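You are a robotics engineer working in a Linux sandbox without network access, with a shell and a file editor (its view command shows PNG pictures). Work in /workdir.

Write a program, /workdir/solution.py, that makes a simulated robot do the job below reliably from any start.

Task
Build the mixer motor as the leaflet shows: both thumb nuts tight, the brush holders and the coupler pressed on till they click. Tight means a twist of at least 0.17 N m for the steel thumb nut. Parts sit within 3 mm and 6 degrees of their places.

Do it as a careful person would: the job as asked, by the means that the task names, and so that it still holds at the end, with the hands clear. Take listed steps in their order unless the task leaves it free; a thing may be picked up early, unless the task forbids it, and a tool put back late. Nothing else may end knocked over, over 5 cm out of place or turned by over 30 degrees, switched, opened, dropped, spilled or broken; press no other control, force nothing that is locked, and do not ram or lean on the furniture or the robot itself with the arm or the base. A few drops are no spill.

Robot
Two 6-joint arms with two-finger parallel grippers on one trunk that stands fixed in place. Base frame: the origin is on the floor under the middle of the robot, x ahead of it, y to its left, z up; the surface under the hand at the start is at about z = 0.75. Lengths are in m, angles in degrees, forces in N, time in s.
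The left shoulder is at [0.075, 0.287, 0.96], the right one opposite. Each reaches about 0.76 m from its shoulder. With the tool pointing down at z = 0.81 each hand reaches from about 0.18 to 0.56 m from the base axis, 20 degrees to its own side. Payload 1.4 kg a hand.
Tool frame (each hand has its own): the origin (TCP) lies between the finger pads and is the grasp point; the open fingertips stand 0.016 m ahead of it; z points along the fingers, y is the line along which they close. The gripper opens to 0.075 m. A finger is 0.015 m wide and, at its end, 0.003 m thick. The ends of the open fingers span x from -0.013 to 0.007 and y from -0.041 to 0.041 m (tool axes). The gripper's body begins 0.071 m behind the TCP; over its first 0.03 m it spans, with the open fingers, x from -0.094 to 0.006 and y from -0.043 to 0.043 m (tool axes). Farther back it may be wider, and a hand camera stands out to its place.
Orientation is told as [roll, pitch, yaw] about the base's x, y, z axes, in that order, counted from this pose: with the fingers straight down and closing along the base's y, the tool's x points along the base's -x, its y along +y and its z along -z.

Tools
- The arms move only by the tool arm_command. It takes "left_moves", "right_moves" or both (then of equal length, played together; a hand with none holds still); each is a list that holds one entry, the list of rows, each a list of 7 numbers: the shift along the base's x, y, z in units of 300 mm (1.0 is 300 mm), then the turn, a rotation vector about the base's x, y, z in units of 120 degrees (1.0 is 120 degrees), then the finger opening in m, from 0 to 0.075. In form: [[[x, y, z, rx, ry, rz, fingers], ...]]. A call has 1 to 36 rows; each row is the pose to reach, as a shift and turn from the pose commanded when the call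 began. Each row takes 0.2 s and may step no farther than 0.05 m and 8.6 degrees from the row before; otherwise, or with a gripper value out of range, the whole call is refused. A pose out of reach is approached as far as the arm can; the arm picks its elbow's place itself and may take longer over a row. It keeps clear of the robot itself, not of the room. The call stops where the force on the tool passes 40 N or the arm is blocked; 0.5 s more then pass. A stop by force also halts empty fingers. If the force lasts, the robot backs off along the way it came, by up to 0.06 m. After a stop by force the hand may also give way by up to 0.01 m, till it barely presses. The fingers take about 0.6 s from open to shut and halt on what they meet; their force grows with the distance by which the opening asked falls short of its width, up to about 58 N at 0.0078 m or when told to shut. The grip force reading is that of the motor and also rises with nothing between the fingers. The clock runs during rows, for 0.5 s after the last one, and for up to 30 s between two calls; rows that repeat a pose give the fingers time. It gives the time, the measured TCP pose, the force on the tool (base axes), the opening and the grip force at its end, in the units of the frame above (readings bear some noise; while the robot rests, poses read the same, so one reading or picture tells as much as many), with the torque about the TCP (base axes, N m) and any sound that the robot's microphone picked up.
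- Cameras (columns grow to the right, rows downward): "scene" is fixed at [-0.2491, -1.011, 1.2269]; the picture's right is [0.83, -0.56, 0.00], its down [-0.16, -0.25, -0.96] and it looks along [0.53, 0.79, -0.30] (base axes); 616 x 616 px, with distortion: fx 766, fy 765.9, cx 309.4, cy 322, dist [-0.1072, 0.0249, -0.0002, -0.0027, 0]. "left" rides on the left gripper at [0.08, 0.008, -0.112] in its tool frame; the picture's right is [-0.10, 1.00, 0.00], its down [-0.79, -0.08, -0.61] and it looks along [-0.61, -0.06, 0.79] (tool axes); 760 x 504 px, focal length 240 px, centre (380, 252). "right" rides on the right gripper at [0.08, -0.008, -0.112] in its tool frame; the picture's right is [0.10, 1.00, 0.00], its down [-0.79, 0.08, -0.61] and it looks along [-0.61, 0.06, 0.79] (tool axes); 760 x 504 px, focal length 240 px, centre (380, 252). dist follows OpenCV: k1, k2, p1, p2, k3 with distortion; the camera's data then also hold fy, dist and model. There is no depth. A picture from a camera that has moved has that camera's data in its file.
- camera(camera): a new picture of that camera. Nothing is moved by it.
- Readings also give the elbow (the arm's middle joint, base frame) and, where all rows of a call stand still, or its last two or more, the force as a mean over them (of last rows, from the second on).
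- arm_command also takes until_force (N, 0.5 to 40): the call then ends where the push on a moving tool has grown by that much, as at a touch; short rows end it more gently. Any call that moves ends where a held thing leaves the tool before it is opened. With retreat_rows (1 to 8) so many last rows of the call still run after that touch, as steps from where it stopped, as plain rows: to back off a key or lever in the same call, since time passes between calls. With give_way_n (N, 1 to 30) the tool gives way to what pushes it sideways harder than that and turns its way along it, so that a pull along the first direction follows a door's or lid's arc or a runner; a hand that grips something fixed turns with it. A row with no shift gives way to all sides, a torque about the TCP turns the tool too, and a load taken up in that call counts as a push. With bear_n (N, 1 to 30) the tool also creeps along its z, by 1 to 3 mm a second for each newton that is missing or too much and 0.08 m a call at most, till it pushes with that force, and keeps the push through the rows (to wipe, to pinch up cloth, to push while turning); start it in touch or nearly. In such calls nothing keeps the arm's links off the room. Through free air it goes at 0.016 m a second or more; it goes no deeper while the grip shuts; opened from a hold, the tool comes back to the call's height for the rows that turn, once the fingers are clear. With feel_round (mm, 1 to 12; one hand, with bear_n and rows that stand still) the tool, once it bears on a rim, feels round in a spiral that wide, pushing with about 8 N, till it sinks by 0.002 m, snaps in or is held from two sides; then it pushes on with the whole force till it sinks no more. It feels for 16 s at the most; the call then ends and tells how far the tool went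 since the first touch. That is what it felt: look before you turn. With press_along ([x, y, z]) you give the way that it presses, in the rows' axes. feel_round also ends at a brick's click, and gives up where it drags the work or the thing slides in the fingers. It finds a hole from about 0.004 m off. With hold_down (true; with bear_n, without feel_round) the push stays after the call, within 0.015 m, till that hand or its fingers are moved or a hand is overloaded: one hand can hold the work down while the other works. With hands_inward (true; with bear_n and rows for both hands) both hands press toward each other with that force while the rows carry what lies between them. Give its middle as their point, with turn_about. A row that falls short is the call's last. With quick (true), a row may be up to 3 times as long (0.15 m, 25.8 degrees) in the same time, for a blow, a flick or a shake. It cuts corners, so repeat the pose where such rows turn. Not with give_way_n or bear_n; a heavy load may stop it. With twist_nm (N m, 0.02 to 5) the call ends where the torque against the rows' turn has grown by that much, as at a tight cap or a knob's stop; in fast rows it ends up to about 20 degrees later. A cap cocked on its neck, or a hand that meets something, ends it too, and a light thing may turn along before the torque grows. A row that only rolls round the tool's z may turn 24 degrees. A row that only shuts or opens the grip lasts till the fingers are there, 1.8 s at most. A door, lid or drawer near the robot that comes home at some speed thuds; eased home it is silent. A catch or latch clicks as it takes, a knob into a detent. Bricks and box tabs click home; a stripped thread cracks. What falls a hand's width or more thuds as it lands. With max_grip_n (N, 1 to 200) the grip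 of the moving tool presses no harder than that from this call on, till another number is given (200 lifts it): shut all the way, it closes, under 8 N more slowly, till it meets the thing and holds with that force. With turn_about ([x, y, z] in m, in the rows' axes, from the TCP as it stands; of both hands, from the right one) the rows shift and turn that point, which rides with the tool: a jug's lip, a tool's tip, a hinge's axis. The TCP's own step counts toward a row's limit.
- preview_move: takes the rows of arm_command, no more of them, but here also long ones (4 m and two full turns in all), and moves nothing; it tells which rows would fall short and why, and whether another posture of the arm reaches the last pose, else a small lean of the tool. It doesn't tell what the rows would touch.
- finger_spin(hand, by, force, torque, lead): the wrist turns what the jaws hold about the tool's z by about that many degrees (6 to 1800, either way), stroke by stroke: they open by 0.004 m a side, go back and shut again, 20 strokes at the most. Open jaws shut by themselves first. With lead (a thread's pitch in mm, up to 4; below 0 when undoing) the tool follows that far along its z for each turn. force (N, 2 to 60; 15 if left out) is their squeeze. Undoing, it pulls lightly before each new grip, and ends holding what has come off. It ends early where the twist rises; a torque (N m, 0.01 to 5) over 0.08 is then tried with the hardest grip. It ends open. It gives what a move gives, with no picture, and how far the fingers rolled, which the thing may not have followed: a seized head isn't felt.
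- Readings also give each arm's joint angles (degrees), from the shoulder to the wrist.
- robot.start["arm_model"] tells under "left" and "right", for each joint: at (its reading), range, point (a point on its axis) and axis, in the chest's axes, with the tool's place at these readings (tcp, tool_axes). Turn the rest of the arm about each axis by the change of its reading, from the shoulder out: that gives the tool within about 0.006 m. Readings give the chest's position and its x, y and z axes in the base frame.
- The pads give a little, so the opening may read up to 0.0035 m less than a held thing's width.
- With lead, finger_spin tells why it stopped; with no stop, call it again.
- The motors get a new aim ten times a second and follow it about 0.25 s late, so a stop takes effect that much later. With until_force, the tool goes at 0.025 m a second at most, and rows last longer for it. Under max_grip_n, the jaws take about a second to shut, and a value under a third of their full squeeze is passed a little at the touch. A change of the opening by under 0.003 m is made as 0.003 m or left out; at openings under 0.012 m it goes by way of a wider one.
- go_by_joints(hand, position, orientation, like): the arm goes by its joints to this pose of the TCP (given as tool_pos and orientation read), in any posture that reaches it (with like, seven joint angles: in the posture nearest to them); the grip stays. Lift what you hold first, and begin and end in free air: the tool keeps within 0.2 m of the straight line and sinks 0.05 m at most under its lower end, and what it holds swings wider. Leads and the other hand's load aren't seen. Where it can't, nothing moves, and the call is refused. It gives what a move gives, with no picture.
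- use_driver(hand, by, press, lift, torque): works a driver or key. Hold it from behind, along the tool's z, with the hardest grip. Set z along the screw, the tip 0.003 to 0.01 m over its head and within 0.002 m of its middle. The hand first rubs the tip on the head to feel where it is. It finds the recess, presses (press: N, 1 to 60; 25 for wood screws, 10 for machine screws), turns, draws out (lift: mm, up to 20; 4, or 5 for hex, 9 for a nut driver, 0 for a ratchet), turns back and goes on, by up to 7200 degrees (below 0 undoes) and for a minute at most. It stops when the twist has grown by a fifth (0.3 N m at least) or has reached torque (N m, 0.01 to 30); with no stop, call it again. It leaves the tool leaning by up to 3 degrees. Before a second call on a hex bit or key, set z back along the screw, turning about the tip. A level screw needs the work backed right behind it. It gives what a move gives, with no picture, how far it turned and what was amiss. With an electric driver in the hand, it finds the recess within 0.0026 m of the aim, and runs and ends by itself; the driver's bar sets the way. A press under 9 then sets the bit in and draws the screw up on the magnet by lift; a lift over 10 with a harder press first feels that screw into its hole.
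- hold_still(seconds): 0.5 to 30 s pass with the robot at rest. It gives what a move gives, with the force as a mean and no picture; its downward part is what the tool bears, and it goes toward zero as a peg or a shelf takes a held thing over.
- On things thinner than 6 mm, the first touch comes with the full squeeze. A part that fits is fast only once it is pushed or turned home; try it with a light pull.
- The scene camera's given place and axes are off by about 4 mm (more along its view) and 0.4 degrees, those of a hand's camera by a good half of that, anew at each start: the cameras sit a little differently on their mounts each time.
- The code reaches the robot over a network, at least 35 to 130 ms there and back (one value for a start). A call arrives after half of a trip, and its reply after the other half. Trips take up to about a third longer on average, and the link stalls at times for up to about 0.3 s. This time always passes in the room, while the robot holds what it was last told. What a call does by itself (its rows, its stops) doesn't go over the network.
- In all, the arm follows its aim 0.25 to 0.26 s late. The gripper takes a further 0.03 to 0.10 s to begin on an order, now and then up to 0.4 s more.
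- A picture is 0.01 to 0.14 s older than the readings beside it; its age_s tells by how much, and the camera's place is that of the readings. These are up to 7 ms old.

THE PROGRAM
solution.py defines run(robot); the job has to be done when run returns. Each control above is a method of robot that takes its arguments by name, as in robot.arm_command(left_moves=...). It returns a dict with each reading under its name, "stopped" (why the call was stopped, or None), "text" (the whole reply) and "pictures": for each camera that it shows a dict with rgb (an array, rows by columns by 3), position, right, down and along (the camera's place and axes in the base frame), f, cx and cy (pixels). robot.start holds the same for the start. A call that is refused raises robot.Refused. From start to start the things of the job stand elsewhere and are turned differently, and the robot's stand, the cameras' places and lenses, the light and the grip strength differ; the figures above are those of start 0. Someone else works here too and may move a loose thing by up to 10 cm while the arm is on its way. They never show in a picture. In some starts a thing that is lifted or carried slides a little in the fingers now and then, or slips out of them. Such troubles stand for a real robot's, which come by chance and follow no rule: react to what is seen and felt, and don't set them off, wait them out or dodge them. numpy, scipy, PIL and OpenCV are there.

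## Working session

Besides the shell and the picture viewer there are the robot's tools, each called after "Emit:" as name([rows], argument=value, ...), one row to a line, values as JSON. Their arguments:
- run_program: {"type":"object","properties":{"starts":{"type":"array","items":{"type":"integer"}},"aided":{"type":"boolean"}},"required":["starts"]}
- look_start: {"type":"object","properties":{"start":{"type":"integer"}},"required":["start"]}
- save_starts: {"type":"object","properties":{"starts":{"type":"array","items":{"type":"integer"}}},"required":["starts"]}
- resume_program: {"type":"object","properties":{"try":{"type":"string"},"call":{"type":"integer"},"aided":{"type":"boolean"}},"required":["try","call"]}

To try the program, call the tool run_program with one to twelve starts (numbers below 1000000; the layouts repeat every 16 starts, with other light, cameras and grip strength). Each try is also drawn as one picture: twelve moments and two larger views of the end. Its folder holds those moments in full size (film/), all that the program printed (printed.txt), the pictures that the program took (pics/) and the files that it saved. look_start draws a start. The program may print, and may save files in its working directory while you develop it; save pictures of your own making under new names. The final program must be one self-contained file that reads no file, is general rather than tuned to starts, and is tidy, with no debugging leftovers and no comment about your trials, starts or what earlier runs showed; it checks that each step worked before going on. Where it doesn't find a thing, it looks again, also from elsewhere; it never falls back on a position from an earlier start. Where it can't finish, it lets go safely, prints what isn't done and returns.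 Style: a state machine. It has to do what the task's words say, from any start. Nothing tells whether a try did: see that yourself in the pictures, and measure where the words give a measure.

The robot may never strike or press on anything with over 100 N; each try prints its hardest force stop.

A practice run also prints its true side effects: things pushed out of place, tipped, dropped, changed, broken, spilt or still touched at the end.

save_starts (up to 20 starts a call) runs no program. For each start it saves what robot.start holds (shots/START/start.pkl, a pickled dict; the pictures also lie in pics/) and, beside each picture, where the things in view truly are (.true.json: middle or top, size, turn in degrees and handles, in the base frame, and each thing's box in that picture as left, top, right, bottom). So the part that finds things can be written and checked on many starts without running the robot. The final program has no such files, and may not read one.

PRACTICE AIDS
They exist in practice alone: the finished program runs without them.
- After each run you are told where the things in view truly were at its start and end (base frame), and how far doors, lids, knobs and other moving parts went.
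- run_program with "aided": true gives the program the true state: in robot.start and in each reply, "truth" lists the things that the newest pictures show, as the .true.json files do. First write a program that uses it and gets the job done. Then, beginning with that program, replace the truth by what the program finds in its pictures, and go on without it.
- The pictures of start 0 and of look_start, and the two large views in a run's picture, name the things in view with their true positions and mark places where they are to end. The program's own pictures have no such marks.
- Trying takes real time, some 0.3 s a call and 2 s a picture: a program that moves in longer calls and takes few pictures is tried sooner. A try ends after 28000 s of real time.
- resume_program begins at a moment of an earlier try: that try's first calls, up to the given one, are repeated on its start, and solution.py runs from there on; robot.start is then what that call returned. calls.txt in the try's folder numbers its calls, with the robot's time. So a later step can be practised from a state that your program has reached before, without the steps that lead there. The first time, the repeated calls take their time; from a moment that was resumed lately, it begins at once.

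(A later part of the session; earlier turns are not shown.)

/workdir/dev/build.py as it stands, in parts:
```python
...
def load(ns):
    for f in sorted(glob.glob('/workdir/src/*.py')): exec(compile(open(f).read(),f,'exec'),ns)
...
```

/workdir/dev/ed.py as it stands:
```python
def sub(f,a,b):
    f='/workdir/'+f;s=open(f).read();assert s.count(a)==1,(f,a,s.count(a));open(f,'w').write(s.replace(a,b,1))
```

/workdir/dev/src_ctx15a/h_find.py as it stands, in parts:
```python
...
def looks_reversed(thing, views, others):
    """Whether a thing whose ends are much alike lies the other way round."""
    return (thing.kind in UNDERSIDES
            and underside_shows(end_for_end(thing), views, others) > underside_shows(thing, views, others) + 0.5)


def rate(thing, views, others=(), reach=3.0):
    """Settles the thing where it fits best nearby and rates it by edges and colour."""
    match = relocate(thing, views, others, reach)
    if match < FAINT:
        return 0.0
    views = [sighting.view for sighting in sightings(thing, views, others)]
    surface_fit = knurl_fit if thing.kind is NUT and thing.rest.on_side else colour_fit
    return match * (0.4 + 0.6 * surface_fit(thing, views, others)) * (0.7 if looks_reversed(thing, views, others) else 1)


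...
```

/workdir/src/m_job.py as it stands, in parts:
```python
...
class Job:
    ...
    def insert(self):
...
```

```bash
cd /workdir && cat src/b_shape.py src/c_catalog.py
```

```text
# ---------------------------------------------------------------- shapes

class Shape:
    """Edges, solids and colour marks of a thing. Built in mm, kept in m."""

    def __init__(self, spacing=2.0):
        self.spacing = spacing
        self.points, self.tangents, self.skin, self.marks = np.zeros((4, 0, 3))
        self.barrels, self.solids, self.colour = [], [], None

    def _edge(self, points, tangents):
        self.points = np.vstack([self.points, points * MM])
        self.tangents = np.vstack([self.tangents, tangents])
        return self

    def line(self, a, b):
        a, b = np.array(a, float), np.array(b, float)
        n = max(1, round(length(b - a) / self.spacing))
        return self._edge(a + (b - a) * (np.arange(n)[:, None] + 0.5) / n, np.tile(unit(b - a), (n, 1)))

    def loop(self, corners, *heights):
        for z in heights:
            for a, b in zip(corners, np.roll(corners, -1, 0)):
                self.line([*a, z], [*b, z])
        return self

    def posts(self, corners, z0, z1):
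        for corner in corners:
            self.line([*corner, z0], [*corner, z1])
        return self

    def circle(self, r, *heights, at=(0, 0), arc=(0, 360)):
        span = arc[1] - arc[0]
        n = max(round(12 * span / 360), round(np.radians(span) * r / self.spacing))
        a = np.radians(arc[0] + span * (np.arange(n) + 0.5) / n)
        for z in heights:
            self._edge(np.c_[at[0] + r * np.cos(a), at[1] + r * np.sin(a), np.full(n, z)],
                       np.c_[-np.sin(a), np.cos(a), np.zeros(n)])
        return self

    def prism(self, corners, z0, z1):
        """A convex solid: it hides what lies behind it and is in the gripper's way."""
        self.solids.append(half_spaces(np.array([[*c, z] for c in corners for z in (z0, z1)]) * MM))
        middle = np.mean(corners, 0)
        rim = np.vstack([spaced(a, b, 7)[:-1] for a, b in zip(corners, np.roll(corners, -1, 0))])
        rings = int(length(rim - middle).min() / 9) + 1
        lid = np.vstack([middle + (rim - middle) * k / rings for k in range(1, rings + 1)])
        layers = [at_height(rim, z) for z in spaced(z0, z1, 8)[:-1]] + [at_height(lid, z1)]
        self.skin = np.vstack([self.skin] + [layer * MM for layer in layers])
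        return self

    def barrel(self, r, z0, z1, at=(0, 0)):
        """An upright cylinder; its two outline edges depend on the view."""
        heights = spaced(z0, z1, min(self.spacing, (z1 - z0) / 3))[1:-1]
        self.barrels.append((np.array([[*at, z] for z in heights]) * MM, r * MM))
        return self.prism(ring(r, 6 if r < 5 else 12, at), z0, z1)

    def rim(self, r, z):
        """A thin round wall's top: it is in the gripper's way, but hides nothing."""
        self.skin = np.vstack([self.skin, at_height(ring(r, 32), z) * MM])
        return self

    def paint(self, colour, corners, *heights):
        self.colour = np.array(colour)
        self.marks = np.vstack([self.marks, np.array([[*c, z] for c in corners for z in heights]) * MM])
        return self

    def join(self, other, T):
        """Takes in another shape, placed at T."""
        self._edge(carry(T, other.points) / MM, other.tangents @ T[:3, :3].T)
        self.skin = np.vstack([self.skin, carry(T, other.skin)])
        self.barrels += [(carry(T, centres), r) for centres, r in other.barrels]
        self.solids += [planes @ inverse(T) for planes in other.solids]
        return self

    def outline(self, eye):
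        """Edge points and tangents that show from eye, in the shape's own axes."""
        points, tangents = [self.points], [self.tangents]
        for centres, r in self.barrels:
            axis = unit(centres[-1] - centres[0])
            across = np.cross(axis, eye - centres[0])
            c, across = r / max(length(across), r), unit(across)
            for side in (1, -1):
                points.append(centres + r * (c * np.cross(across, axis) + side * np.sqrt(1 - c * c) * across))
                tangents.append(np.tile(axis, (len(centres), 1)))
        points, tangents = np.vstack(points), np.vstack(tangents)
        shown = ~hidden(eye, points, self.solids)
        return points[shown], tangents[shown]


def spaced(a, b, step):
    """Even steps from a to b, both included."""
    return np.linspace(a, b, int(np.ceil(np.linalg.norm(np.subtract(b, a)) / step)) + 1)


def at_height(spots, z):
    return np.insert(spots, 2, z, axis=-1)


def ring(r, n, at=(0, 0)):
    a = np.arange(n) * 2 * np.pi / n
    return np.c_[at[0] + r * np.cos(a), at[1] + r * np.sin(a)]


def rectangle(half_x, half_y, at=(0, 0)):
    return mirrored([(half_x, half_y)]) + at


def mirrored(quarter):
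    """A polygon from the corners of its first quadrant."""
    q = np.array(quarter, float)
    return np.vstack([q, q[::-1] * [-1, 1], -q, q[::-1] * [1, -1]])


def hidden(eye, points, solids, skin=0.6 * MM):
    """Which points lie behind one of the convex solids (shrunk by skin), seen from eye."""
    out = np.zeros(len(points), bool)
    for planes in solids:
        start = planes[:, :3] @ eye + planes[:, 3] + skin
        slope = (points - eye) @ planes[:, :3].T
        slope[np.abs(slope) < 1e-9] = 1e-9
        cut = -start / slope
        enter = np.where(slope < 0, cut, 0).max(1)
        leave = np.where(slope > 0, cut, 1).min(1)
        out |= enter < np.minimum(leave, 1)
    return out


# ---------------------------------------------------------------- the parts

STUD_X, STUD_TOP, SOCKET_Y = 40, 108, 28      # mm, in the frame's axes
PLANK, BLOCK, PLATE_TOP = 8, 22, 14           # mm, the tops of the peg board, its block and the frame's plate
BORE, BOSS = 4.6, 6.8                         # mm, the radii of the coupler's bore and of the nut's boss
RED, GOLD, NAVY, COPPER = (180, 93, 78), (102, 73, 34), (56, 59, 80), (178, 98, 56)
STEEL, SLATE, BLACK = (185, 180, 170), (66, 58, 53), (52, 41, 30)


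def frame_shape():
    plate = mirrored([(64.3, 38.5), (62.7, 42.7), (58.5, 44.25)])
    shape = Shape(3.0).loop(plate, 2.4, 12.6).prism(plate, 0, 13.2)
    shape.spacing = 2.0
    shape.circle(17, 23.2).circle(13.2, 22.4).circle(6, 18.5).barrel(16.9, 14, 18.5)
    shape.prism(ring(13, 8), 18, 18.7).rim(15, 24)
    for side in (1, -1):
        block = rectangle(9.95, 11.45, (0, side * SOCKET_Y))
        shape.loop(block, 14.2, 28.9).loop(rectangle(5.2, 7.2, (0, side * SOCKET_Y)), 29.8).prism(block, 14, 29.4)
        shape.barrel(2.87, 14, STUD_TOP - 3, (side * STUD_X, 0)).circle(1.5, STUD_TOP - 0.3, at=(side * STUD_X, 0))
        shape.prism(ring(1.5, 3, (side * STUD_X, 0)), STUD_TOP - 3, STUD_TOP)
    return shape


def bearing_shape():
    shape = Shape().circle(12.9, 0.5, 9.4).barrel(12.9, 0.3, 9.6)
    return shape.circle(10.35, 0, 10).circle(6.9, 0, 10).circle(4.3, 0.6, 9.4).paint(RED, ring(8.6, 12), 0, 10)


def pillar_shape(height, colour):
    shape = Shape().circle(6.87, 0.6, height - 0.7).circle(3.5, 0.5, height - 0.5).barrel(6.9, 0.3, height - 0.3)
    return shape.paint(colour, ring(6.9, 12), 0.35 * height, 0.65 * height)


def holder_shape():
    body, peg = rectangle(7.3, 11.7), rectangle(4.1, 6.8)
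    shape = Shape().loop(body, 9.5, 22.7).posts(body, 10.5, 21.5).prism(rectangle(7.6, 11.9), 9.2, 22.8)
    shape.loop(peg, 0.3).posts(peg, 1, 9).prism(peg, 0, 9)
    for side, (half, y) in product((1, -1), ((4.1, 14.0), (2.5, 15.4))):
        face = [(x, side * y, z) for x, z in rectangle(half, half, (0, 16.1))]
        for a, b in zip(face, face[1:] + face[:1]):
            shape.line(a, b)
    shape.prism(rectangle(4.1, 14.2), 12, 20.2)
    return shape.paint(SLATE, rectangle(7.8, 6), 12, 16, 20).paint(SLATE, rectangle(3, 6), 23)


def stator_shape():
    core = mirrored([(47.9, 8.9), (21.8, 27.9)])
    shape = Shape(2.5).loop(core, 6.5, 25.8).posts(core, 7, 25).prism(core, 6.3, 26.2).circle(18.25, 6.3, 26.3)
    for side in (1, -1):
        shape.circle(3.1, 6.3, 26.3, at=(side * STUD_X, 0))
        winding = [(x, side * y) for x, y in ((-18, 17), (-9, 26), (9, 26), (18, 17))]
        shape.prism(winding, 26.2, 32).prism(winding, 1, 6.3)
    return shape


def armature_shape():
    shape = Shape().barrel(3.8, 2, 10).barrel(6.5, 10, 13).barrel(9.7, 15, 27).barrel(15, 28, 33)
    shape.barrel(16.9, 34.5, 53.5).barrel(14.5, 54, 59.5).prism(ring(10, 8), 59, 62).barrel(6.5, 63, 73)
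    shape.barrel(3.75, 73, 121.5).circle(9.7, 15).circle(16.9, 34.5, 53.5).circle(15.3, 54.5).circle(14.5, 59.5)
    shape.circle(6.5, 63, 73).circle(2.7, 122.7)
    return shape.paint(COPPER, ring(11, 12), 62).paint(COPPER, ring(9.7, 12), 21).paint(COPPER, ring(13, 12), 28)


def bridge_shape():
    plate = mirrored([(50, 8), (14, 19)])
    shape = Shape(2.5).loop(plate, 0.2, 6.8).prism(plate, 0, 7)
    shape.circle(16.86, 12.3).circle(13.25, 11.2).prism(ring(16.86, 12), 7, 11.3).rim(15, 13)
    for side in (1, -1):
        shape.circle(3.2, 0, 7, at=(side * STUD_X, 0))
    return shape


def nut_shape():
    shape = Shape().circle(12.5, 4.5, 13.3).circle(2.95, 0.3, 13.6).barrel(12.5, 4.5, 13.7).barrel(7, 0, 4.5)
    return shape.circle(BOSS, 0.3).paint(STEEL, ring(8.6, 12), 14).paint(STEEL, ring(9.8, 12), 4.4)


def fan_shape():
    shape = Shape().circle(27.2, 8.4).circle(8.8, 17.2).circle(4.4, 17.8).prism(ring(27, 16), 6.3, 8.4)
    shape.prism(ring(8.5, 8), 0, 17.5)
    for direction in ring(1, 12):
        shape.line([*direction * 11, 18.4], [*direction * 26, 18.4])
    return shape.rim(27, 18)


def coupler_shape():
    shape = Shape().circle(BORE, 0.3).circle(14.8, 0.4).circle(14.1, 17).barrel(14.65, 0.3, 17.2)
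    return shape.paint(BLACK, ring(14.85, 12), 5, 10)


def board_shape():
    plank, block = rectangle(99.7, 21.7), rectangle(21.7, 21.7, (78, 0))
    shape = Shape(3.0).loop(plank, 0.3, 7.8).prism(plank, 0, PLANK).loop(block, 21.8).prism(block, PLANK, BLOCK)
    for x in (-82, -44, -6, 32):
        shape.barrel(2.7, 8, 22, (x, 0))
    return shape.circle(4.4, 22, at=(78, 0))


@dataclass(frozen=True)
class Rest:
    """How a thing can lie: spun about its z, then tipped about y (degrees), with its origin this high (mm)."""
    tip: float = 0
    lift: float = 0
    spin: float = 0

    @property
    def on_side(self):
        return self.tip % 180 > 0


UPRIGHT = Rest()


@dataclass(eq=False)
class Kind:
    name: str
    shape: Shape
    height: float                   # mm
    count: int = 1
    period: float = 0               # degrees after which it looks the same; 0 if it is round
    rests: tuple = (UPRIGHT,)       # how it can lie; the usual way first
    reversible: bool = False        # the same upside down
    sketch: Shape = None            # how it looks at a glance, where that differs from its shape

    def __post_init__(self):
        self.radius = length(self.shape.skin[:, :2]).max()
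        self.middle = np.array([0, 0, self.height / 2 * MM])
        self.extent = length(self.shape.skin - self.middle).max()

    def resting(self, rest, yaw, spot):
        """Its pose with its middle over spot."""
        R = about("z", yaw) @ about("y", rest.tip) @ about("z", rest.spin)
        return pose(R, np.append(spot, BENCH + rest.lift * MM) - (R @ self.middle) * [1, 1, 0])


FRAME = Kind("frame", frame_shape(), STUD_TOP, period=180)
BEARING = Kind("bearing", bearing_shape(), 10, 2, rests=(UPRIGHT, Rest(90, 13)), reversible=True)
HOLDER = Kind("brush holder", holder_shape(), 23, 2, 180,
              rests=(Rest(90, 7.9), UPRIGHT, Rest(180, 23), Rest(55, 5.3, 90)))
BRASS = Kind("brass pillar", pillar_shape(38, GOLD), 38, 2, rests=(UPRIGHT, Rest(90, 7)), reversible=True)
STATOR = Kind("stator", stator_shape(), 33, period=180)
ARMATURE = Kind("armature", armature_shape(), 123, rests=(UPRIGHT, Rest(90, 17.3)))
BLUE = Kind("blue pillar", pillar_shape(20, NAVY), 20, 2, rests=(UPRIGHT, Rest(90, 7)), reversible=True)
BRIDGE = Kind("bridge", bridge_shape(), 13, period=180)
KNURL = Kind("knurl", Shape().posts(ring(12.5, 24), 5.5, 12.5).prism(ring(12.5, 12), 4.5, 13.7), 14)
NUT = Kind("thumb nut", nut_shape(), 14, 2, rests=(UPRIGHT, Rest(90, 12.5), Rest(180, 14)),
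           sketch=nut_shape().join(KNURL.shape, np.eye(4)))
FAN = Kind("fan", fan_shape(), 18, period=30)
COUPLER = Kind("coupler", coupler_shape(), 18, rests=(UPRIGHT, Rest(90, 15), Rest(180, 18)))
BOARD = Kind("peg board", board_shape(), 22, period=360)
KINDS = (FRAME, BOARD, STATOR, BRIDGE, FAN, ARMATURE, BEARING, COUPLER, HOLDER, NUT, BRASS, BLUE)


@dataclass(eq=False)
class Thing:
    kind: Kind
    pose: np.ndarray
    rest: Rest = UPRIGHT

    @property
    def settled(self):
        """Its pose, put exactly at the height and tilt of its rest."""
        hinge = (self.pose[:3, :3] @ about("z", -self.rest.spin))[:, 1]
        return self.kind.resting(self.rest, angle(-hinge[0], hinge[1]), self.middle[:2])

    @property
    def middle(self):
        return carry(self.pose, self.kind.middle)

    @property
    def skin(self):
        return carry(self.pose, self.kind.shape.skin)

    @property
    def turns(self):
        """Whether a turn about the vertical changes its looks."""
        return self.kind.period > 0 or abs(self.pose[2, 2]) < 0.9
```

```bash
cd /workdir && python3 - <<'E'
import sys; sys.path.insert(0,'dev')
from ed import sub
sub('src/h_find.py',"""    return match * (0.4 + 0.6 * surface_fit(thing, views, others)) * (0.7 if looks_reversed(thing, views, others) else 1)
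""","""    way_up = 0.7 if looks_reversed(thing, views, others) else 1.0
    return match * (0.4 + 0.6 * surface_fit(thing, views, others)) * way_up
""")
E
awk 'length>120{print FILENAME": "FNR": "length}' src/*.py; python3 -c "
import sys; sys.path.insert(0,'dev')
import build; ns={}; build.load(ns); print(ns['SLIDES'].shape)
import numpy as np
sl=np.vstack([ns['SLIDES']@np.eye(3).T, ns['SLIDES'][:,2:]*-ns['UP']]); print(ns['shifted'](np.eye(4),sl).shape, sl[[0,20,63,-1]]*1e3)
"; cat solution.py; cat dev/cfg.py; df -h /workdir | tail -1
```

```text
(63, 3)
(126, 4, 4) [[  0.   -0.7  -4.5]
 [  0.   -0.7  10.5]
 [  0.    0.    4.5]
 [ -0.   -0.  -10.5]]
import sys; sys.path.insert(0,'/workdir/dev')
from harness import run
def hook(job,R): return R.t>2600
/dev/vda        252G   28G   54G  35% /
```

Emit:
run_program(starts=[122,123,124,125,126,127,128,129], aided=true)

```text
start 122: the program ran to its end; ended at 1450 s after 850 calls; force stops 0; side effects: none; picture: runs/045_start122/film.png
truly, at the start (base frame, m): motor frame middle [0.524, -0.036, 0.804], turned -95.0 degrees; ball bearing middle [0.359, -0.032, 0.755], turned 46.0 degrees; ball bearing middle [0.407, -0.25, 0.755], turned -153.0 degrees; long brass pillar middle [0.443, -0.056, 0.769], turned 112.0 degrees; short blue pillar middle [0.624, -0.318, 0.76], turned 142.0 degrees; long brass pillar middle [0.462, -0.185, 0.769], turned -164.0 degrees; short blue pillar middle [0.608, -0.054, 0.76], turned -127.0 degrees; stator middle [0.518, 0.242, 0.766], turned -148.0 degrees; armature middle [0.341, -0.265, 0.811], turned 119.0 degrees; bearing bridge middle [0.384, 0.049, 0.756], turned 152.0 degrees; cooling fan middle [0.583, 0.121, 0.759], turned -62.0 degrees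; brush holder middle [0.468, 0.07, 0.758], turned -168.0 degrees; steel thumb nut middle [0.539, -0.451, 0.757], turned -70.0 degrees; brush holder middle [0.396, -0.107, 0.758], turned -114.0 degrees; steel thumb nut middle [0.492, -0.302, 0.757], turned 178.0 degrees; black coupler middle [0.358, 0.126, 0.759], turned 46.0 degrees
truly, at the end (base frame, m): motor frame middle [0.399, -0.102, 0.804], turned -133.0 degrees; ball bearing middle [0.399, -0.102, 0.855], turned -155.0 degrees; long brass pillar middle [0.372, -0.131, 0.783], turned 106.0 degrees; short blue pillar middle [0.372, -0.132, 0.832], turned -124.0 degrees; stator middle [0.399, -0.103, 0.812], turned -133.0 degrees; armature middle [0.399, -0.102, 0.829], turned 116.0 degrees; bearing bridge middle [0.398, -0.102, 0.848], turned -133.0 degrees; cooling fan middle [0.399, -0.102, 0.869], turned 51.0 degrees; brush holder middle [0.42, -0.121, 0.783], turned 47.0 degrees; steel thumb nut middle [0.372, -0.131, 0.857], turned 150.0 degrees; brush holder middle [0.379, -0.083, 0.783], turned -133.0 degrees; steel thumb nut middle [0.427, -0.073, 0.857], turned -63.0 degrees; black coupler middle [0.399, -0.102, 0.888], turned 65.0 degrees; peg board middle [0.545, -0.275, 0.761], turned -90.0 degrees
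end State.END left 0 t 1449.7 calls 850 real 2106 MB 391

start 123: the program ran to its end; ended at 1237 s after 700 calls; force stops 0; side effects: none; picture: runs/045_start123/film.png
truly, at the start (base frame, m): motor frame middle [0.502, -0.035, 0.804], turned 82.0 degrees; ball bearing middle [0.32, -0.027, 0.755], turned -135.0 degrees; ball bearing middle [0.411, -0.019, 0.755], turned 130.0 degrees; long brass pillar middle [0.369, -0.422, 0.769], turned 37.0 degrees; short blue pillar middle [0.506, -0.377, 0.76], turned -49.0 degrees; long brass pillar middle [0.339, -0.085, 0.769], turned 83.0 degrees; short blue pillar middle [0.363, -0.305, 0.76], turned -158.0 degrees; stator middle [0.47, 0.129, 0.766], turned -1.0 degrees; armature middle [0.417, -0.265, 0.811], turned 33.0 degrees; bearing bridge middle [0.279, -0.151, 0.756], turned -95.0 degrees; cooling fan middle [0.488, 0.221, 0.759], turned 92.0 degrees; brush holder middle [0.36, 0.083, 0.758], turned 69.0 degrees; steel thumb nut middle [0.387, -0.095, 0.757], turned -3.0 degrees; brush holder middle [0.376, -0.194, 0.758], turned 8.0 degrees; steel thumb nut middle [0.574, -0.265, 0.757], turned -71.0 degrees; black coupler middle [0.376, 0.218, 0.759], turned -81.0 degrees
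truly, at the end (base frame, m): motor frame middle [0.391, 0.025, 0.804], turned 58.0 degrees; ball bearing middle [0.391, 0.025, 0.855], turned -97.0 degrees; ball bearing middle [0.391, 0.025, 0.774], turned -64.0 degrees; long brass pillar middle [0.37, -0.009, 0.783], turned 66.0 degrees; short blue pillar middle [0.37, -0.009, 0.832], turned -10.0 degrees; stator middle [0.391, 0.025, 0.812], turned 58.0 degrees; armature middle [0.391, 0.025, 0.829], turned 85.0 degrees; bearing bridge middle [0.391, 0.024, 0.848], turned -123.0 degrees; cooling fan middle [0.391, 0.025, 0.869], turned 88.0 degrees; brush holder middle [0.415, 0.01, 0.783], turned -122.0 degrees; steel thumb nut middle [0.37, -0.009, 0.857], turned 103.0 degrees; brush holder middle [0.367, 0.04, 0.783], turned 58.0 degrees; steel thumb nut middle [0.413, 0.058, 0.857], turned 18.0 degrees; black coupler middle [0.391, 0.025, 0.888], turned -27.0 degrees; peg board middle [0.495, -0.225, 0.761], turned -90.0 degrees; casing middle [0.562, 0.59, 0.759], turned -95.0 degrees
end State.END left 0 t 1236.5 calls 700 real 1941 MB 419

start 124: the program ran to its end; ended at 1423 s after 788 calls; force stops 0; side effects: none; picture: runs/045_start124/film.png
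truly, at the start (base frame, m): motor frame middle [0.516, 0.033, 0.804], turned -153.0 degrees; ball bearing middle [0.404, 0.051, 0.755], turned -144.0 degrees; ball bearing middle [0.348, 0.275, 0.755], turned -97.0 degrees; long brass pillar middle [0.385, -0.009, 0.769], turned 49.0 degrees; short blue pillar middle [0.579, -0.261, 0.76], turned -44.0 degrees; long brass pillar middle [0.509, -0.08, 0.777], turned 103.0 degrees; short blue pillar middle [0.579, -0.181, 0.76], turned 61.0 degrees; stator middle [0.473, 0.186, 0.766], turned 31.0 degrees; armature middle [0.46, -0.269, 0.811], turned 105.0 degrees; bearing bridge middle [0.446, 0.285, 0.756], turned -162.0 degrees; cooling fan middle [0.549, 0.303, 0.759], turned 7.0 degrees; brush holder middle [0.59, -0.341, 0.758], turned 163.0 degrees; steel thumb nut middle [0.336, -0.008, 0.757], turned -71.0 degrees; brush holder middle [0.378, -0.316, 0.758], turned 91.0 degrees; steel thumb nut middle [0.372, -0.098, 0.757], turned 129.0 degrees; black coupler middle [0.36, 0.113, 0.759], turned -62.0 degrees
truly, at the end (base frame, m): motor frame middle [0.403, 0.028, 0.804], turned -122.0 degrees; ball bearing middle [0.402, 0.028, 0.774], turned -42.0 degrees; long brass pillar middle [0.382, -0.006, 0.783], turned 84.0 degrees; short blue pillar middle [0.382, -0.006, 0.832], turned -5.0 degrees; long brass pillar middle [0.423, 0.062, 0.783], turned 129.0 degrees; short blue pillar middle [0.424, 0.062, 0.832], turned 118.0 degrees; stator middle [0.402, 0.028, 0.812], turned 58.0 degrees; armature middle [0.402, 0.028, 0.829], turned 176.0 degrees; bearing bridge middle [0.402, 0.028, 0.848], turned -122.0 degrees; cooling fan middle [0.402, 0.028, 0.869], turned -2.0 degrees; brush holder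 middle [0.426, 0.013, 0.783], turned 58.0 degrees; steel thumb nut middle [0.381, -0.006, 0.857], turned -173.0 degrees; brush holder middle [0.379, 0.043, 0.783], turned 58.0 degrees; steel thumb nut middle [0.424, 0.062, 0.857], turned -52.0 degrees; black coupler middle [0.402, 0.028, 0.888], turned -60.0 degrees
end State.END left 0 t 1422.6 calls 788 real 2134 MB 392

start 125: the program ran to its end; ended at 1206 s after 676 calls; force stops 0; side effects: none; picture: runs/045_start125/film.png
truly, at the start (base frame, m): motor frame middle [0.419, 0.102, 0.804], turned -96.0 degrees; ball bearing middle [0.259, 0.059, 0.755], turned 102.0 degrees; ball bearing middle [0.313, 0.04, 0.755], turned -39.0 degrees; long brass pillar middle [0.51, 0.135, 0.769], turned 95.0 degrees; short blue pillar middle [0.326, 0.25, 0.76], turned -145.0 degrees; long brass pillar middle [0.504, 0.049, 0.769], turned 107.0 degrees; short blue pillar middle [0.495, -0.328, 0.76], turned -175.0 degrees; stator middle [0.208, 0.166, 0.766], turned -143.0 degrees; armature middle [0.375, -0.057, 0.811], turned -110.0 degrees; bearing bridge middle [0.384, 0.269, 0.756], turned -93.0 degrees; cooling fan middle [0.304, 0.326, 0.759], turned -160.0 degrees; brush holder middle [0.393, -0.268, 0.758], turned 15.0 degrees; steel thumb nut middle [0.233, -0.128, 0.757], turned 45.0 degrees; brush holder middle [0.249, -0.288, 0.758], turned -100.0 degrees; steel thumb nut middle [0.509, -0.142, 0.757], turned -73.0 degrees; black coupler middle [0.296, 0.125, 0.759], turned -178.0 degrees
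truly, at the end (base frame, m): motor frame middle [0.37, 0.065, 0.804], turned -118.0 degrees; ball bearing middle [0.371, 0.066, 0.855], turned 102.0 degrees; ball bearing middle [0.37, 0.065, 0.774], turned 110.0 degrees; long brass pillar middle [0.39, 0.1, 0.783], turned 123.0 degrees; short blue pillar middle [0.352, 0.03, 0.832], turned 152.0 degrees; long brass pillar middle [0.351, 0.03, 0.783], turned 115.0 degrees; short blue pillar middle [0.389, 0.1, 0.832], turned -122.0 degrees; stator middle [0.37, 0.065, 0.812], turned -118.0 degrees; armature middle [0.371, 0.065, 0.829], turned -108.0 degrees; bearing bridge middle [0.371, 0.065, 0.848], turned -119.0 degrees; cooling fan middle [0.371, 0.066, 0.869], turned -178.0 degrees; brush holder middle [0.395, 0.052, 0.783], turned -118.0 degrees; steel thumb nut middle [0.352, 0.03, 0.857], turned -24.0 degrees; brush holder middle [0.346, 0.078, 0.782], turned 62.0 degrees; steel thumb nut middle [0.389, 0.1, 0.857], turned 70.0 degrees; black coupler middle [0.371, 0.065, 0.888], turned -170.0 degrees
end State.END left 0 t 1205.8 calls 676 real 1865 MB 389

start 126: the program ran to its end; ended at 1374 s after 784 calls; force stops 0; side effects: none; picture: runs/045_start126/film.png
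truly, at the start (base frame, m): motor frame middle [0.495, 0.077, 0.804], turned 29.0 degrees; ball bearing middle [0.44, 0.366, 0.755], turned -9.0 degrees; ball bearing middle [0.363, 0.405, 0.755], turned -134.0 degrees; long brass pillar middle [0.342, 0.038, 0.769], turned 152.0 degrees; short blue pillar middle [0.476, -0.244, 0.76], turned 31.0 degrees; long brass pillar middle [0.508, -0.312, 0.769], turned -40.0 degrees; short blue pillar middle [0.486, -0.15, 0.76], turned -46.0 degrees; stator middle [0.568, 0.231, 0.766], turned -81.0 degrees; armature middle [0.35, -0.147, 0.811], turned 31.0 degrees; bearing bridge middle [0.448, 0.267, 0.756], turned 122.0 degrees; cooling fan middle [0.548, 0.372, 0.759], turned -32.0 degrees; brush holder middle [0.442, -0.031, 0.758], turned -58.0 degrees; steel thumb nut middle [0.353, 0.151, 0.757], turned 155.0 degrees; brush holder middle [0.602, -0.075, 0.758], turned 53.0 degrees; steel thumb nut middle [0.413, -0.262, 0.757], turned -131.0 degrees; black coupler middle [0.616, 0.451, 0.759], turned 157.0 degrees
truly, at the end (base frame, m): motor frame middle [0.411, 0.024, 0.804], turned 53.0 degrees; ball bearing middle [0.411, 0.024, 0.855], turned 14.0 degrees; ball bearing middle [0.411, 0.024, 0.774], turned 39.0 degrees; long brass pillar middle [0.435, 0.056, 0.783], turned 176.0 degrees; short blue pillar middle [0.387, -0.008, 0.832], turned -73.0 degrees; long brass pillar middle [0.388, -0.007, 0.783], turned -27.0 degrees; short blue pillar middle [0.435, 0.057, 0.832], turned 30.0 degrees; stator middle [0.411, 0.024, 0.812], turned -127.0 degrees; armature middle [0.411, 0.024, 0.829], turned 87.0 degrees; bearing bridge middle [0.411, 0.024, 0.848], turned 53.0 degrees; cooling fan middle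 [0.411, 0.024, 0.869], turned -37.0 degrees; brush holder middle [0.434, 0.008, 0.782], turned -126.0 degrees; steel thumb nut middle [0.387, -0.008, 0.857], turned -121.0 degrees; brush holder middle [0.389, 0.041, 0.783], turned 53.0 degrees; steel thumb nut middle [0.435, 0.056, 0.857], turned -100.0 degrees; black coupler middle [0.411, 0.024, 0.888], turned -125.0 degrees
end State.END left 0 t 1374.1 calls 784 real 1998 MB 382

start 127: the program ran to its end; ended at 1291 s after 685 calls; force stops 0; side effects: none; picture: runs/045_start127/film.png
truly, at the start (base frame, m): motor frame middle [0.28, -0.198, 0.804], turned -135.0 degrees; ball bearing middle [0.535, 0.158, 0.755], turned 96.0 degrees; ball bearing middle [0.494, 0.209, 0.755], turned -37.0 degrees; long brass pillar middle [0.353, 0.037, 0.769], turned -39.0 degrees; short blue pillar middle [0.405, 0.015, 0.76], turned -28.0 degrees; long brass pillar middle [0.385, -0.221, 0.769], turned 151.0 degrees; short blue pillar middle [0.495, 0.035, 0.76], turned 178.0 degrees; stator middle [0.503, 0.321, 0.766], turned 24.0 degrees; armature middle [0.354, -0.02, 0.811], turned 76.0 degrees; bearing bridge middle [0.373, 0.251, 0.756], turned 161.0 degrees; cooling fan middle [0.367, 0.453, 0.759], turned 108.0 degrees; brush holder middle [0.505, 0.094, 0.758], turned 147.0 degrees; steel thumb nut middle [0.55, -0.149, 0.757], turned -103.0 degrees; brush holder middle [0.272, 0.058, 0.758], turned -53.0 degrees; steel thumb nut middle [0.542, 0.008, 0.757], turned -146.0 degrees; black coupler middle [0.411, 0.161, 0.759], turned -159.0 degrees
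truly, at the end (base frame, m): motor frame middle [0.321, -0.163, 0.804], turned -131.0 degrees; ball bearing middle [0.32, -0.163, 0.855], turned 34.0 degrees; ball bearing middle [0.321, -0.163, 0.774], turned -2.0 degrees; long brass pillar middle [0.295, -0.192, 0.783], turned -36.0 degrees; short blue pillar middle [0.294, -0.192, 0.832], turned -47.0 degrees; stator middle [0.321, -0.163, 0.812], turned 49.0 degrees; armature middle [0.321, -0.163, 0.829], turned 80.0 degrees; bearing bridge middle [0.32, -0.163, 0.848], turned -132.0 degrees; cooling fan middle [0.321, -0.163, 0.869], turned 49.0 degrees; brush holder middle [0.3, -0.144, 0.783], turned -131.0 degrees; steel thumb nut middle [0.347, -0.133, 0.857], turned 82.0 degrees; brush holder middle [0.342, -0.181, 0.783], turned 49.0 degrees; steel thumb nut middle [0.295, -0.193, 0.857], turned -100.0 degrees; black coupler middle [0.321, -0.163, 0.888], turned 103.0 degrees
end State.END left 0 t 1290.5 calls 685 real 1904 MB 399

start 128: the program ran to its end; ended at 1265 s after 721 calls; force stops 0; side effects: none; picture: runs/045_start128/film.png
truly, at the start (base frame, m): motor frame middle [0.485, 0.047, 0.804], turned -96.0 degrees; ball bearing middle [0.401, 0.122, 0.755], turned -180.0 degrees; ball bearing middle [0.455, -0.065, 0.755], turned 107.0 degrees; long brass pillar middle [0.404, -0.007, 0.769], turned -178.0 degrees; short blue pillar middle [0.454, -0.191, 0.76], turned 66.0 degrees; long brass pillar middle [0.342, -0.148, 0.769], turned 108.0 degrees; short blue pillar middle [0.314, -0.271, 0.76], turned -60.0 degrees; stator middle [0.366, 0.348, 0.766], turned 129.0 degrees; armature middle [0.5, -0.132, 0.811], turned 93.0 degrees; bearing bridge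 middle [0.484, 0.2, 0.756], turned 164.0 degrees; cooling fan middle [0.486, 0.377, 0.759], turned 145.0 degrees; brush holder middle [0.593, -0.06, 0.758], turned -5.0 degrees; steel thumb nut middle [0.417, -0.36, 0.757], turned 46.0 degrees; brush holder middle [0.435, -0.288, 0.758], turned 20.0 degrees; steel thumb nut middle [0.36, -0.049, 0.757], turned -161.0 degrees; black coupler middle [0.579, 0.05, 0.759], turned 145.0 degrees
truly, at the end (base frame, m): motor frame middle [0.399, 0.046, 0.804], turned -122.0 degrees; ball bearing middle [0.399, 0.046, 0.855], turned 156.0 degrees; ball bearing middle [0.398, 0.046, 0.774], turned 171.0 degrees; long brass pillar middle [0.378, 0.013, 0.783], turned -157.0 degrees; short blue pillar middle [0.377, 0.013, 0.832], turned -16.0 degrees; stator middle [0.398, 0.046, 0.812], turned 58.0 degrees; armature middle [0.399, 0.046, 0.829], turned 119.0 degrees; bearing bridge middle [0.399, 0.046, 0.848], turned -122.0 degrees; cooling fan middle [0.399, 0.046, 0.869], turned 145.0 degrees; brush holder middle [0.423, 0.032, 0.783], turned -122.0 degrees; steel thumb nut middle [0.42, 0.08, 0.857], turned 98.0 degrees; brush holder middle [0.375, 0.061, 0.783], turned -122.0 degrees; steel thumb nut middle [0.378, 0.012, 0.857], turned -113.0 degrees; black coupler middle [0.399, 0.046, 0.888], turned 126.0 degrees
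end State.END left 0 t 1265.1 calls 721 real 1880 MB 400

start 129: the program ran to its end; ended at 1868 s after 1080 calls; force stops 0; side effects: none; picture: runs/045_start129/film.png
truly, at the start (base frame, m): motor frame middle [0.529, -0.022, 0.804], turned 167.0 degrees; ball bearing middle [0.399, 0.271, 0.755], turned -171.0 degrees; ball bearing middle [0.581, 0.128, 0.755], turned -88.0 degrees; long brass pillar middle [0.619, -0.279, 0.769], turned 1.0 degrees; short blue pillar middle [0.408, -0.398, 0.76], turned -12.0 degrees; long brass pillar middle [0.429, -0.119, 0.769], turned 81.0 degrees; short blue pillar middle [0.402, -0.001, 0.76], turned 80.0 degrees; stator middle [0.474, 0.169, 0.766], turned -113.0 degrees; armature middle [0.467, -0.357, 0.811], turned 171.0 degrees; bearing bridge middle [0.427, 0.382, 0.756], turned 2.0 degrees; cooling fan middle [0.341, 0.041, 0.759], turned -66.0 degrees; brush holder middle [0.483, -0.269, 0.758], turned 138.0 degrees; steel thumb nut middle [0.446, -0.16, 0.757], turned 106.0 degrees; brush holder middle [0.6, -0.231, 0.758], turned -122.0 degrees; steel thumb nut middle [0.393, -0.239, 0.757], turned -35.0 degrees; black coupler middle [0.592, 0.268, 0.759], turned -148.0 degrees
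truly, at the end (base frame, m): motor frame middle [0.415, -0.078, 0.804], turned -170.0 degrees; ball bearing middle [0.415, -0.078, 0.774], turned 143.0 degrees; ball bearing middle [0.414, -0.078, 0.855], turned -127.0 degrees; long brass pillar middle [0.455, -0.072, 0.783], turned 5.0 degrees; short blue pillar middle [0.454, -0.071, 0.832], turned -26.0 degrees; long brass pillar middle [0.376, -0.085, 0.783], turned 110.0 degrees; short blue pillar middle [0.375, -0.084, 0.832], turned 77.0 degrees; stator middle [0.415, -0.078, 0.812], turned -171.0 degrees; armature middle [0.415, -0.078, 0.829], turned -19.0 degrees; bearing bridge middle [0.415, -0.078, 0.848], turned -171.0 degrees; cooling fan middle [0.415, -0.078, 0.869], turned -78.0 degrees; brush holder middle [0.42, -0.106, 0.783], turned 9.0 degrees; steel thumb nut middle [0.376, -0.085, 0.857], turned -112.0 degrees; steel thumb nut middle [0.454, -0.072, 0.857], turned 86.0 degrees; black coupler middle [0.415, -0.078, 0.888], turned 43.0 degrees; peg board middle [0.545, -0.225, 0.761], turned -90.0 degrees
end State.END left 0 t 1867.9 calls 1080 real 2678 MB 390
```

```bash
cd /workdir; cat dev/sum.py; python3 dev/sum.py 045 2>&1 | cut -c1-260 | head -90; grep -H Setback runs/045_*/out.txt | cut -c1-200
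```

```text
import sys,glob,re
for d in sorted(glob.glob('/workdir/runs/%s_start*'%sys.argv[1]),key=lambda d:int(d.split('start')[-1])):
    L=open(d+'/out.txt').read().split('\n');st=[l for l in L if l.startswith('==')];print('#####',d.split('/')[-1],st[-1][:50])
    cur='';oor=0
    for l in L:
        if l.startswith('=='):
            cur=l.split()[1]
            oor=0
            if ' PICK ' in l: part=' '.join(l.split()[6:]).split(' cost')[0]
        elif re.search(r'Setback|UPDATE|  truth \[|Traceback|Error|Not done|is built|could not',l): 'truth []' in l or print('  ',cur,re.sub(r'stopped in row.*left the tool.*','SLIP',l)[:250], '<'+part+'>' if 'Setback' in l and 'part' in dir() else '')
        elif 'out of reach' in l:
            if not oor: print('  ',l[:180])
            oor+=1
        elif 'arm_command' in l and 'torque grew' not in l and 'left the tool' not in l and '} None' not in l and not re.search(r'heard: (snap|click)',l): print('  ',l[:200])
##### 045_start122 == #847 FINISH t=1444 real=2101 cpu=84 
   #323 Setback in PICK: the right hand was stopped: SLIP <brass pillar right pitch 4 pinch 0>
   #330    #340 UPDATE lost [] found [('brass pillar', array([ 0.48, -0.41,  0.76]), (90,7))] missing [] 
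   #777 Setback in PICK: the fan does not lie as it was thought to <fan left pitch 24 pinch 0>
   #782    #794 UPDATE lost [] found [('fan', array([0.54, 0.21, 0.76]), (0,0))] missing [] 
   #847 The motor is built. 
##### 045_start123 == #697 FINISH t=1231 real=1936 cpu=80 
   #276 Setback in PICK: the stator does not lie as it was thought to <stator left pitch 0 pinch 0>
   #278    #288 UPDATE lost [] found [('stator', array([0.5 , 0.07, 0.77]), (0,0))] missing [] 
   #697 The motor is built. 
##### 045_start124 == #785 FINISH t=1416 real=2130 cpu=90 
   #71 Setback in PICK: the right hand was stopped: SLIP <thumb nut right pitch 0 pinch 0>
   #87    #97 UPDATE lost [] found [('thumb nut', array([ 0.34, -0.01,  0.76]), (0,0))] missing [] 
   #785 The motor is built. 
##### 045_start125 == #672 FINISH t=1198 real=1859 cpu=82 
   #672 The motor is built. 
##### 045_start126 == #781 FINISH t=1368 real=1994 cpu=85 
   #53 Setback in PICK: the brush holder does not lie as it was thought to <brush holder right pitch 4 pinch 3>
   #58    #68 UPDATE lost [] found [('brush holder', array([ 0.39, -0.06,  0.76]), (90,7.9))] missing [] 
   #781 The motor is built. 
##### 045_start127 == #681 FINISH t=1281 real=1896 cpu=117 
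   #681 The motor is built. 
##### 045_start128 == #718 FINISH t=1260 real=1875 cpu=70 
   #718 The motor is built. 
##### 045_start129 == #1077 FINISH t=1861 real=2675 cpu=125 
   #360 Setback in INSERT: the armature does not go in <armature right pitch 8 pinch 0>
   #403 Setback in INSERT: the armature does not go in <armature right pitch 8 pinch 0>
   #443 Setback in INSERT: the armature does not go in <armature right pitch 8 pinch 0>
   #484    #508 UPDATE lost [] found [] missing ['armature'] 
   #509 Setback in INSERT: the armature does not go in <armature right pitch 8 pinch 0>
   #552 Setback in SET_DOWN: the right hand fell short <armature right pitch 8 pinch 0>
   #562 Setback in SET_DOWN: the right hand fell short <armature right pitch 8 pinch 0>
   #572 Setback in SET_DOWN: the armature is not where it was put <armature right pitch 8 pinch 0>
   #581    #591 UPDATE lost [] found [('armature', array([ 0.48, -0.35,  0.77]), (90,17.3))] missing [] 
   #581    #641 UPDATE lost [] found [] missing [] 
   #650 Setback in BRING: the right hand was stopped: SLIP <armature right pitch -44 pinch 0>
   #651    #661 UPDATE lost [] found [('armature', array([ 0.45, -0.29,  0.77]), (90,17.3))] missing [] 
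   #1077 The motor is built. 
runs/045_start122/out.txt:Setback in PICK: the right hand was stopped: stopped in row 4 (right hand): the held thing left the tool; the commanded pose is now the measured one
runs/045_start122/out.txt:Setback in PICK: the fan does not lie as it was thought to
runs/045_start123/out.txt:Setback in PICK: the stator does not lie as it was thought to
runs/045_start124/out.txt:Setback in PICK: the right hand was stopped: stopped in row 3 (right hand): the held thing left the tool; the commanded pose is now the measured one
runs/045_start126/out.txt:Setback in PICK: the brush holder does not lie as it was thought to
runs/045_start129/out.txt:Setback in INSERT: the armature does not go in
runs/045_start129/out.txt:Setback in INSERT: the armature does not go in
runs/045_start129/out.txt:Setback in INSERT: the armature does not go in
runs/045_start129/out.txt:Setback in INSERT: the armature does not go in
runs/045_start129/out.txt:Setback in SET_DOWN: the right hand fell short
runs/045_start129/out.txt:Setback in SET_DOWN: the right hand fell short
runs/045_start129/out.txt:Setback in SET_DOWN: the armature is not where it was put
runs/045_start129/out.txt:Setback in BRING: the right hand was stopped: stopped in row 14 (right hand): the held thing left the tool; the commanded pose is now the measured one
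```

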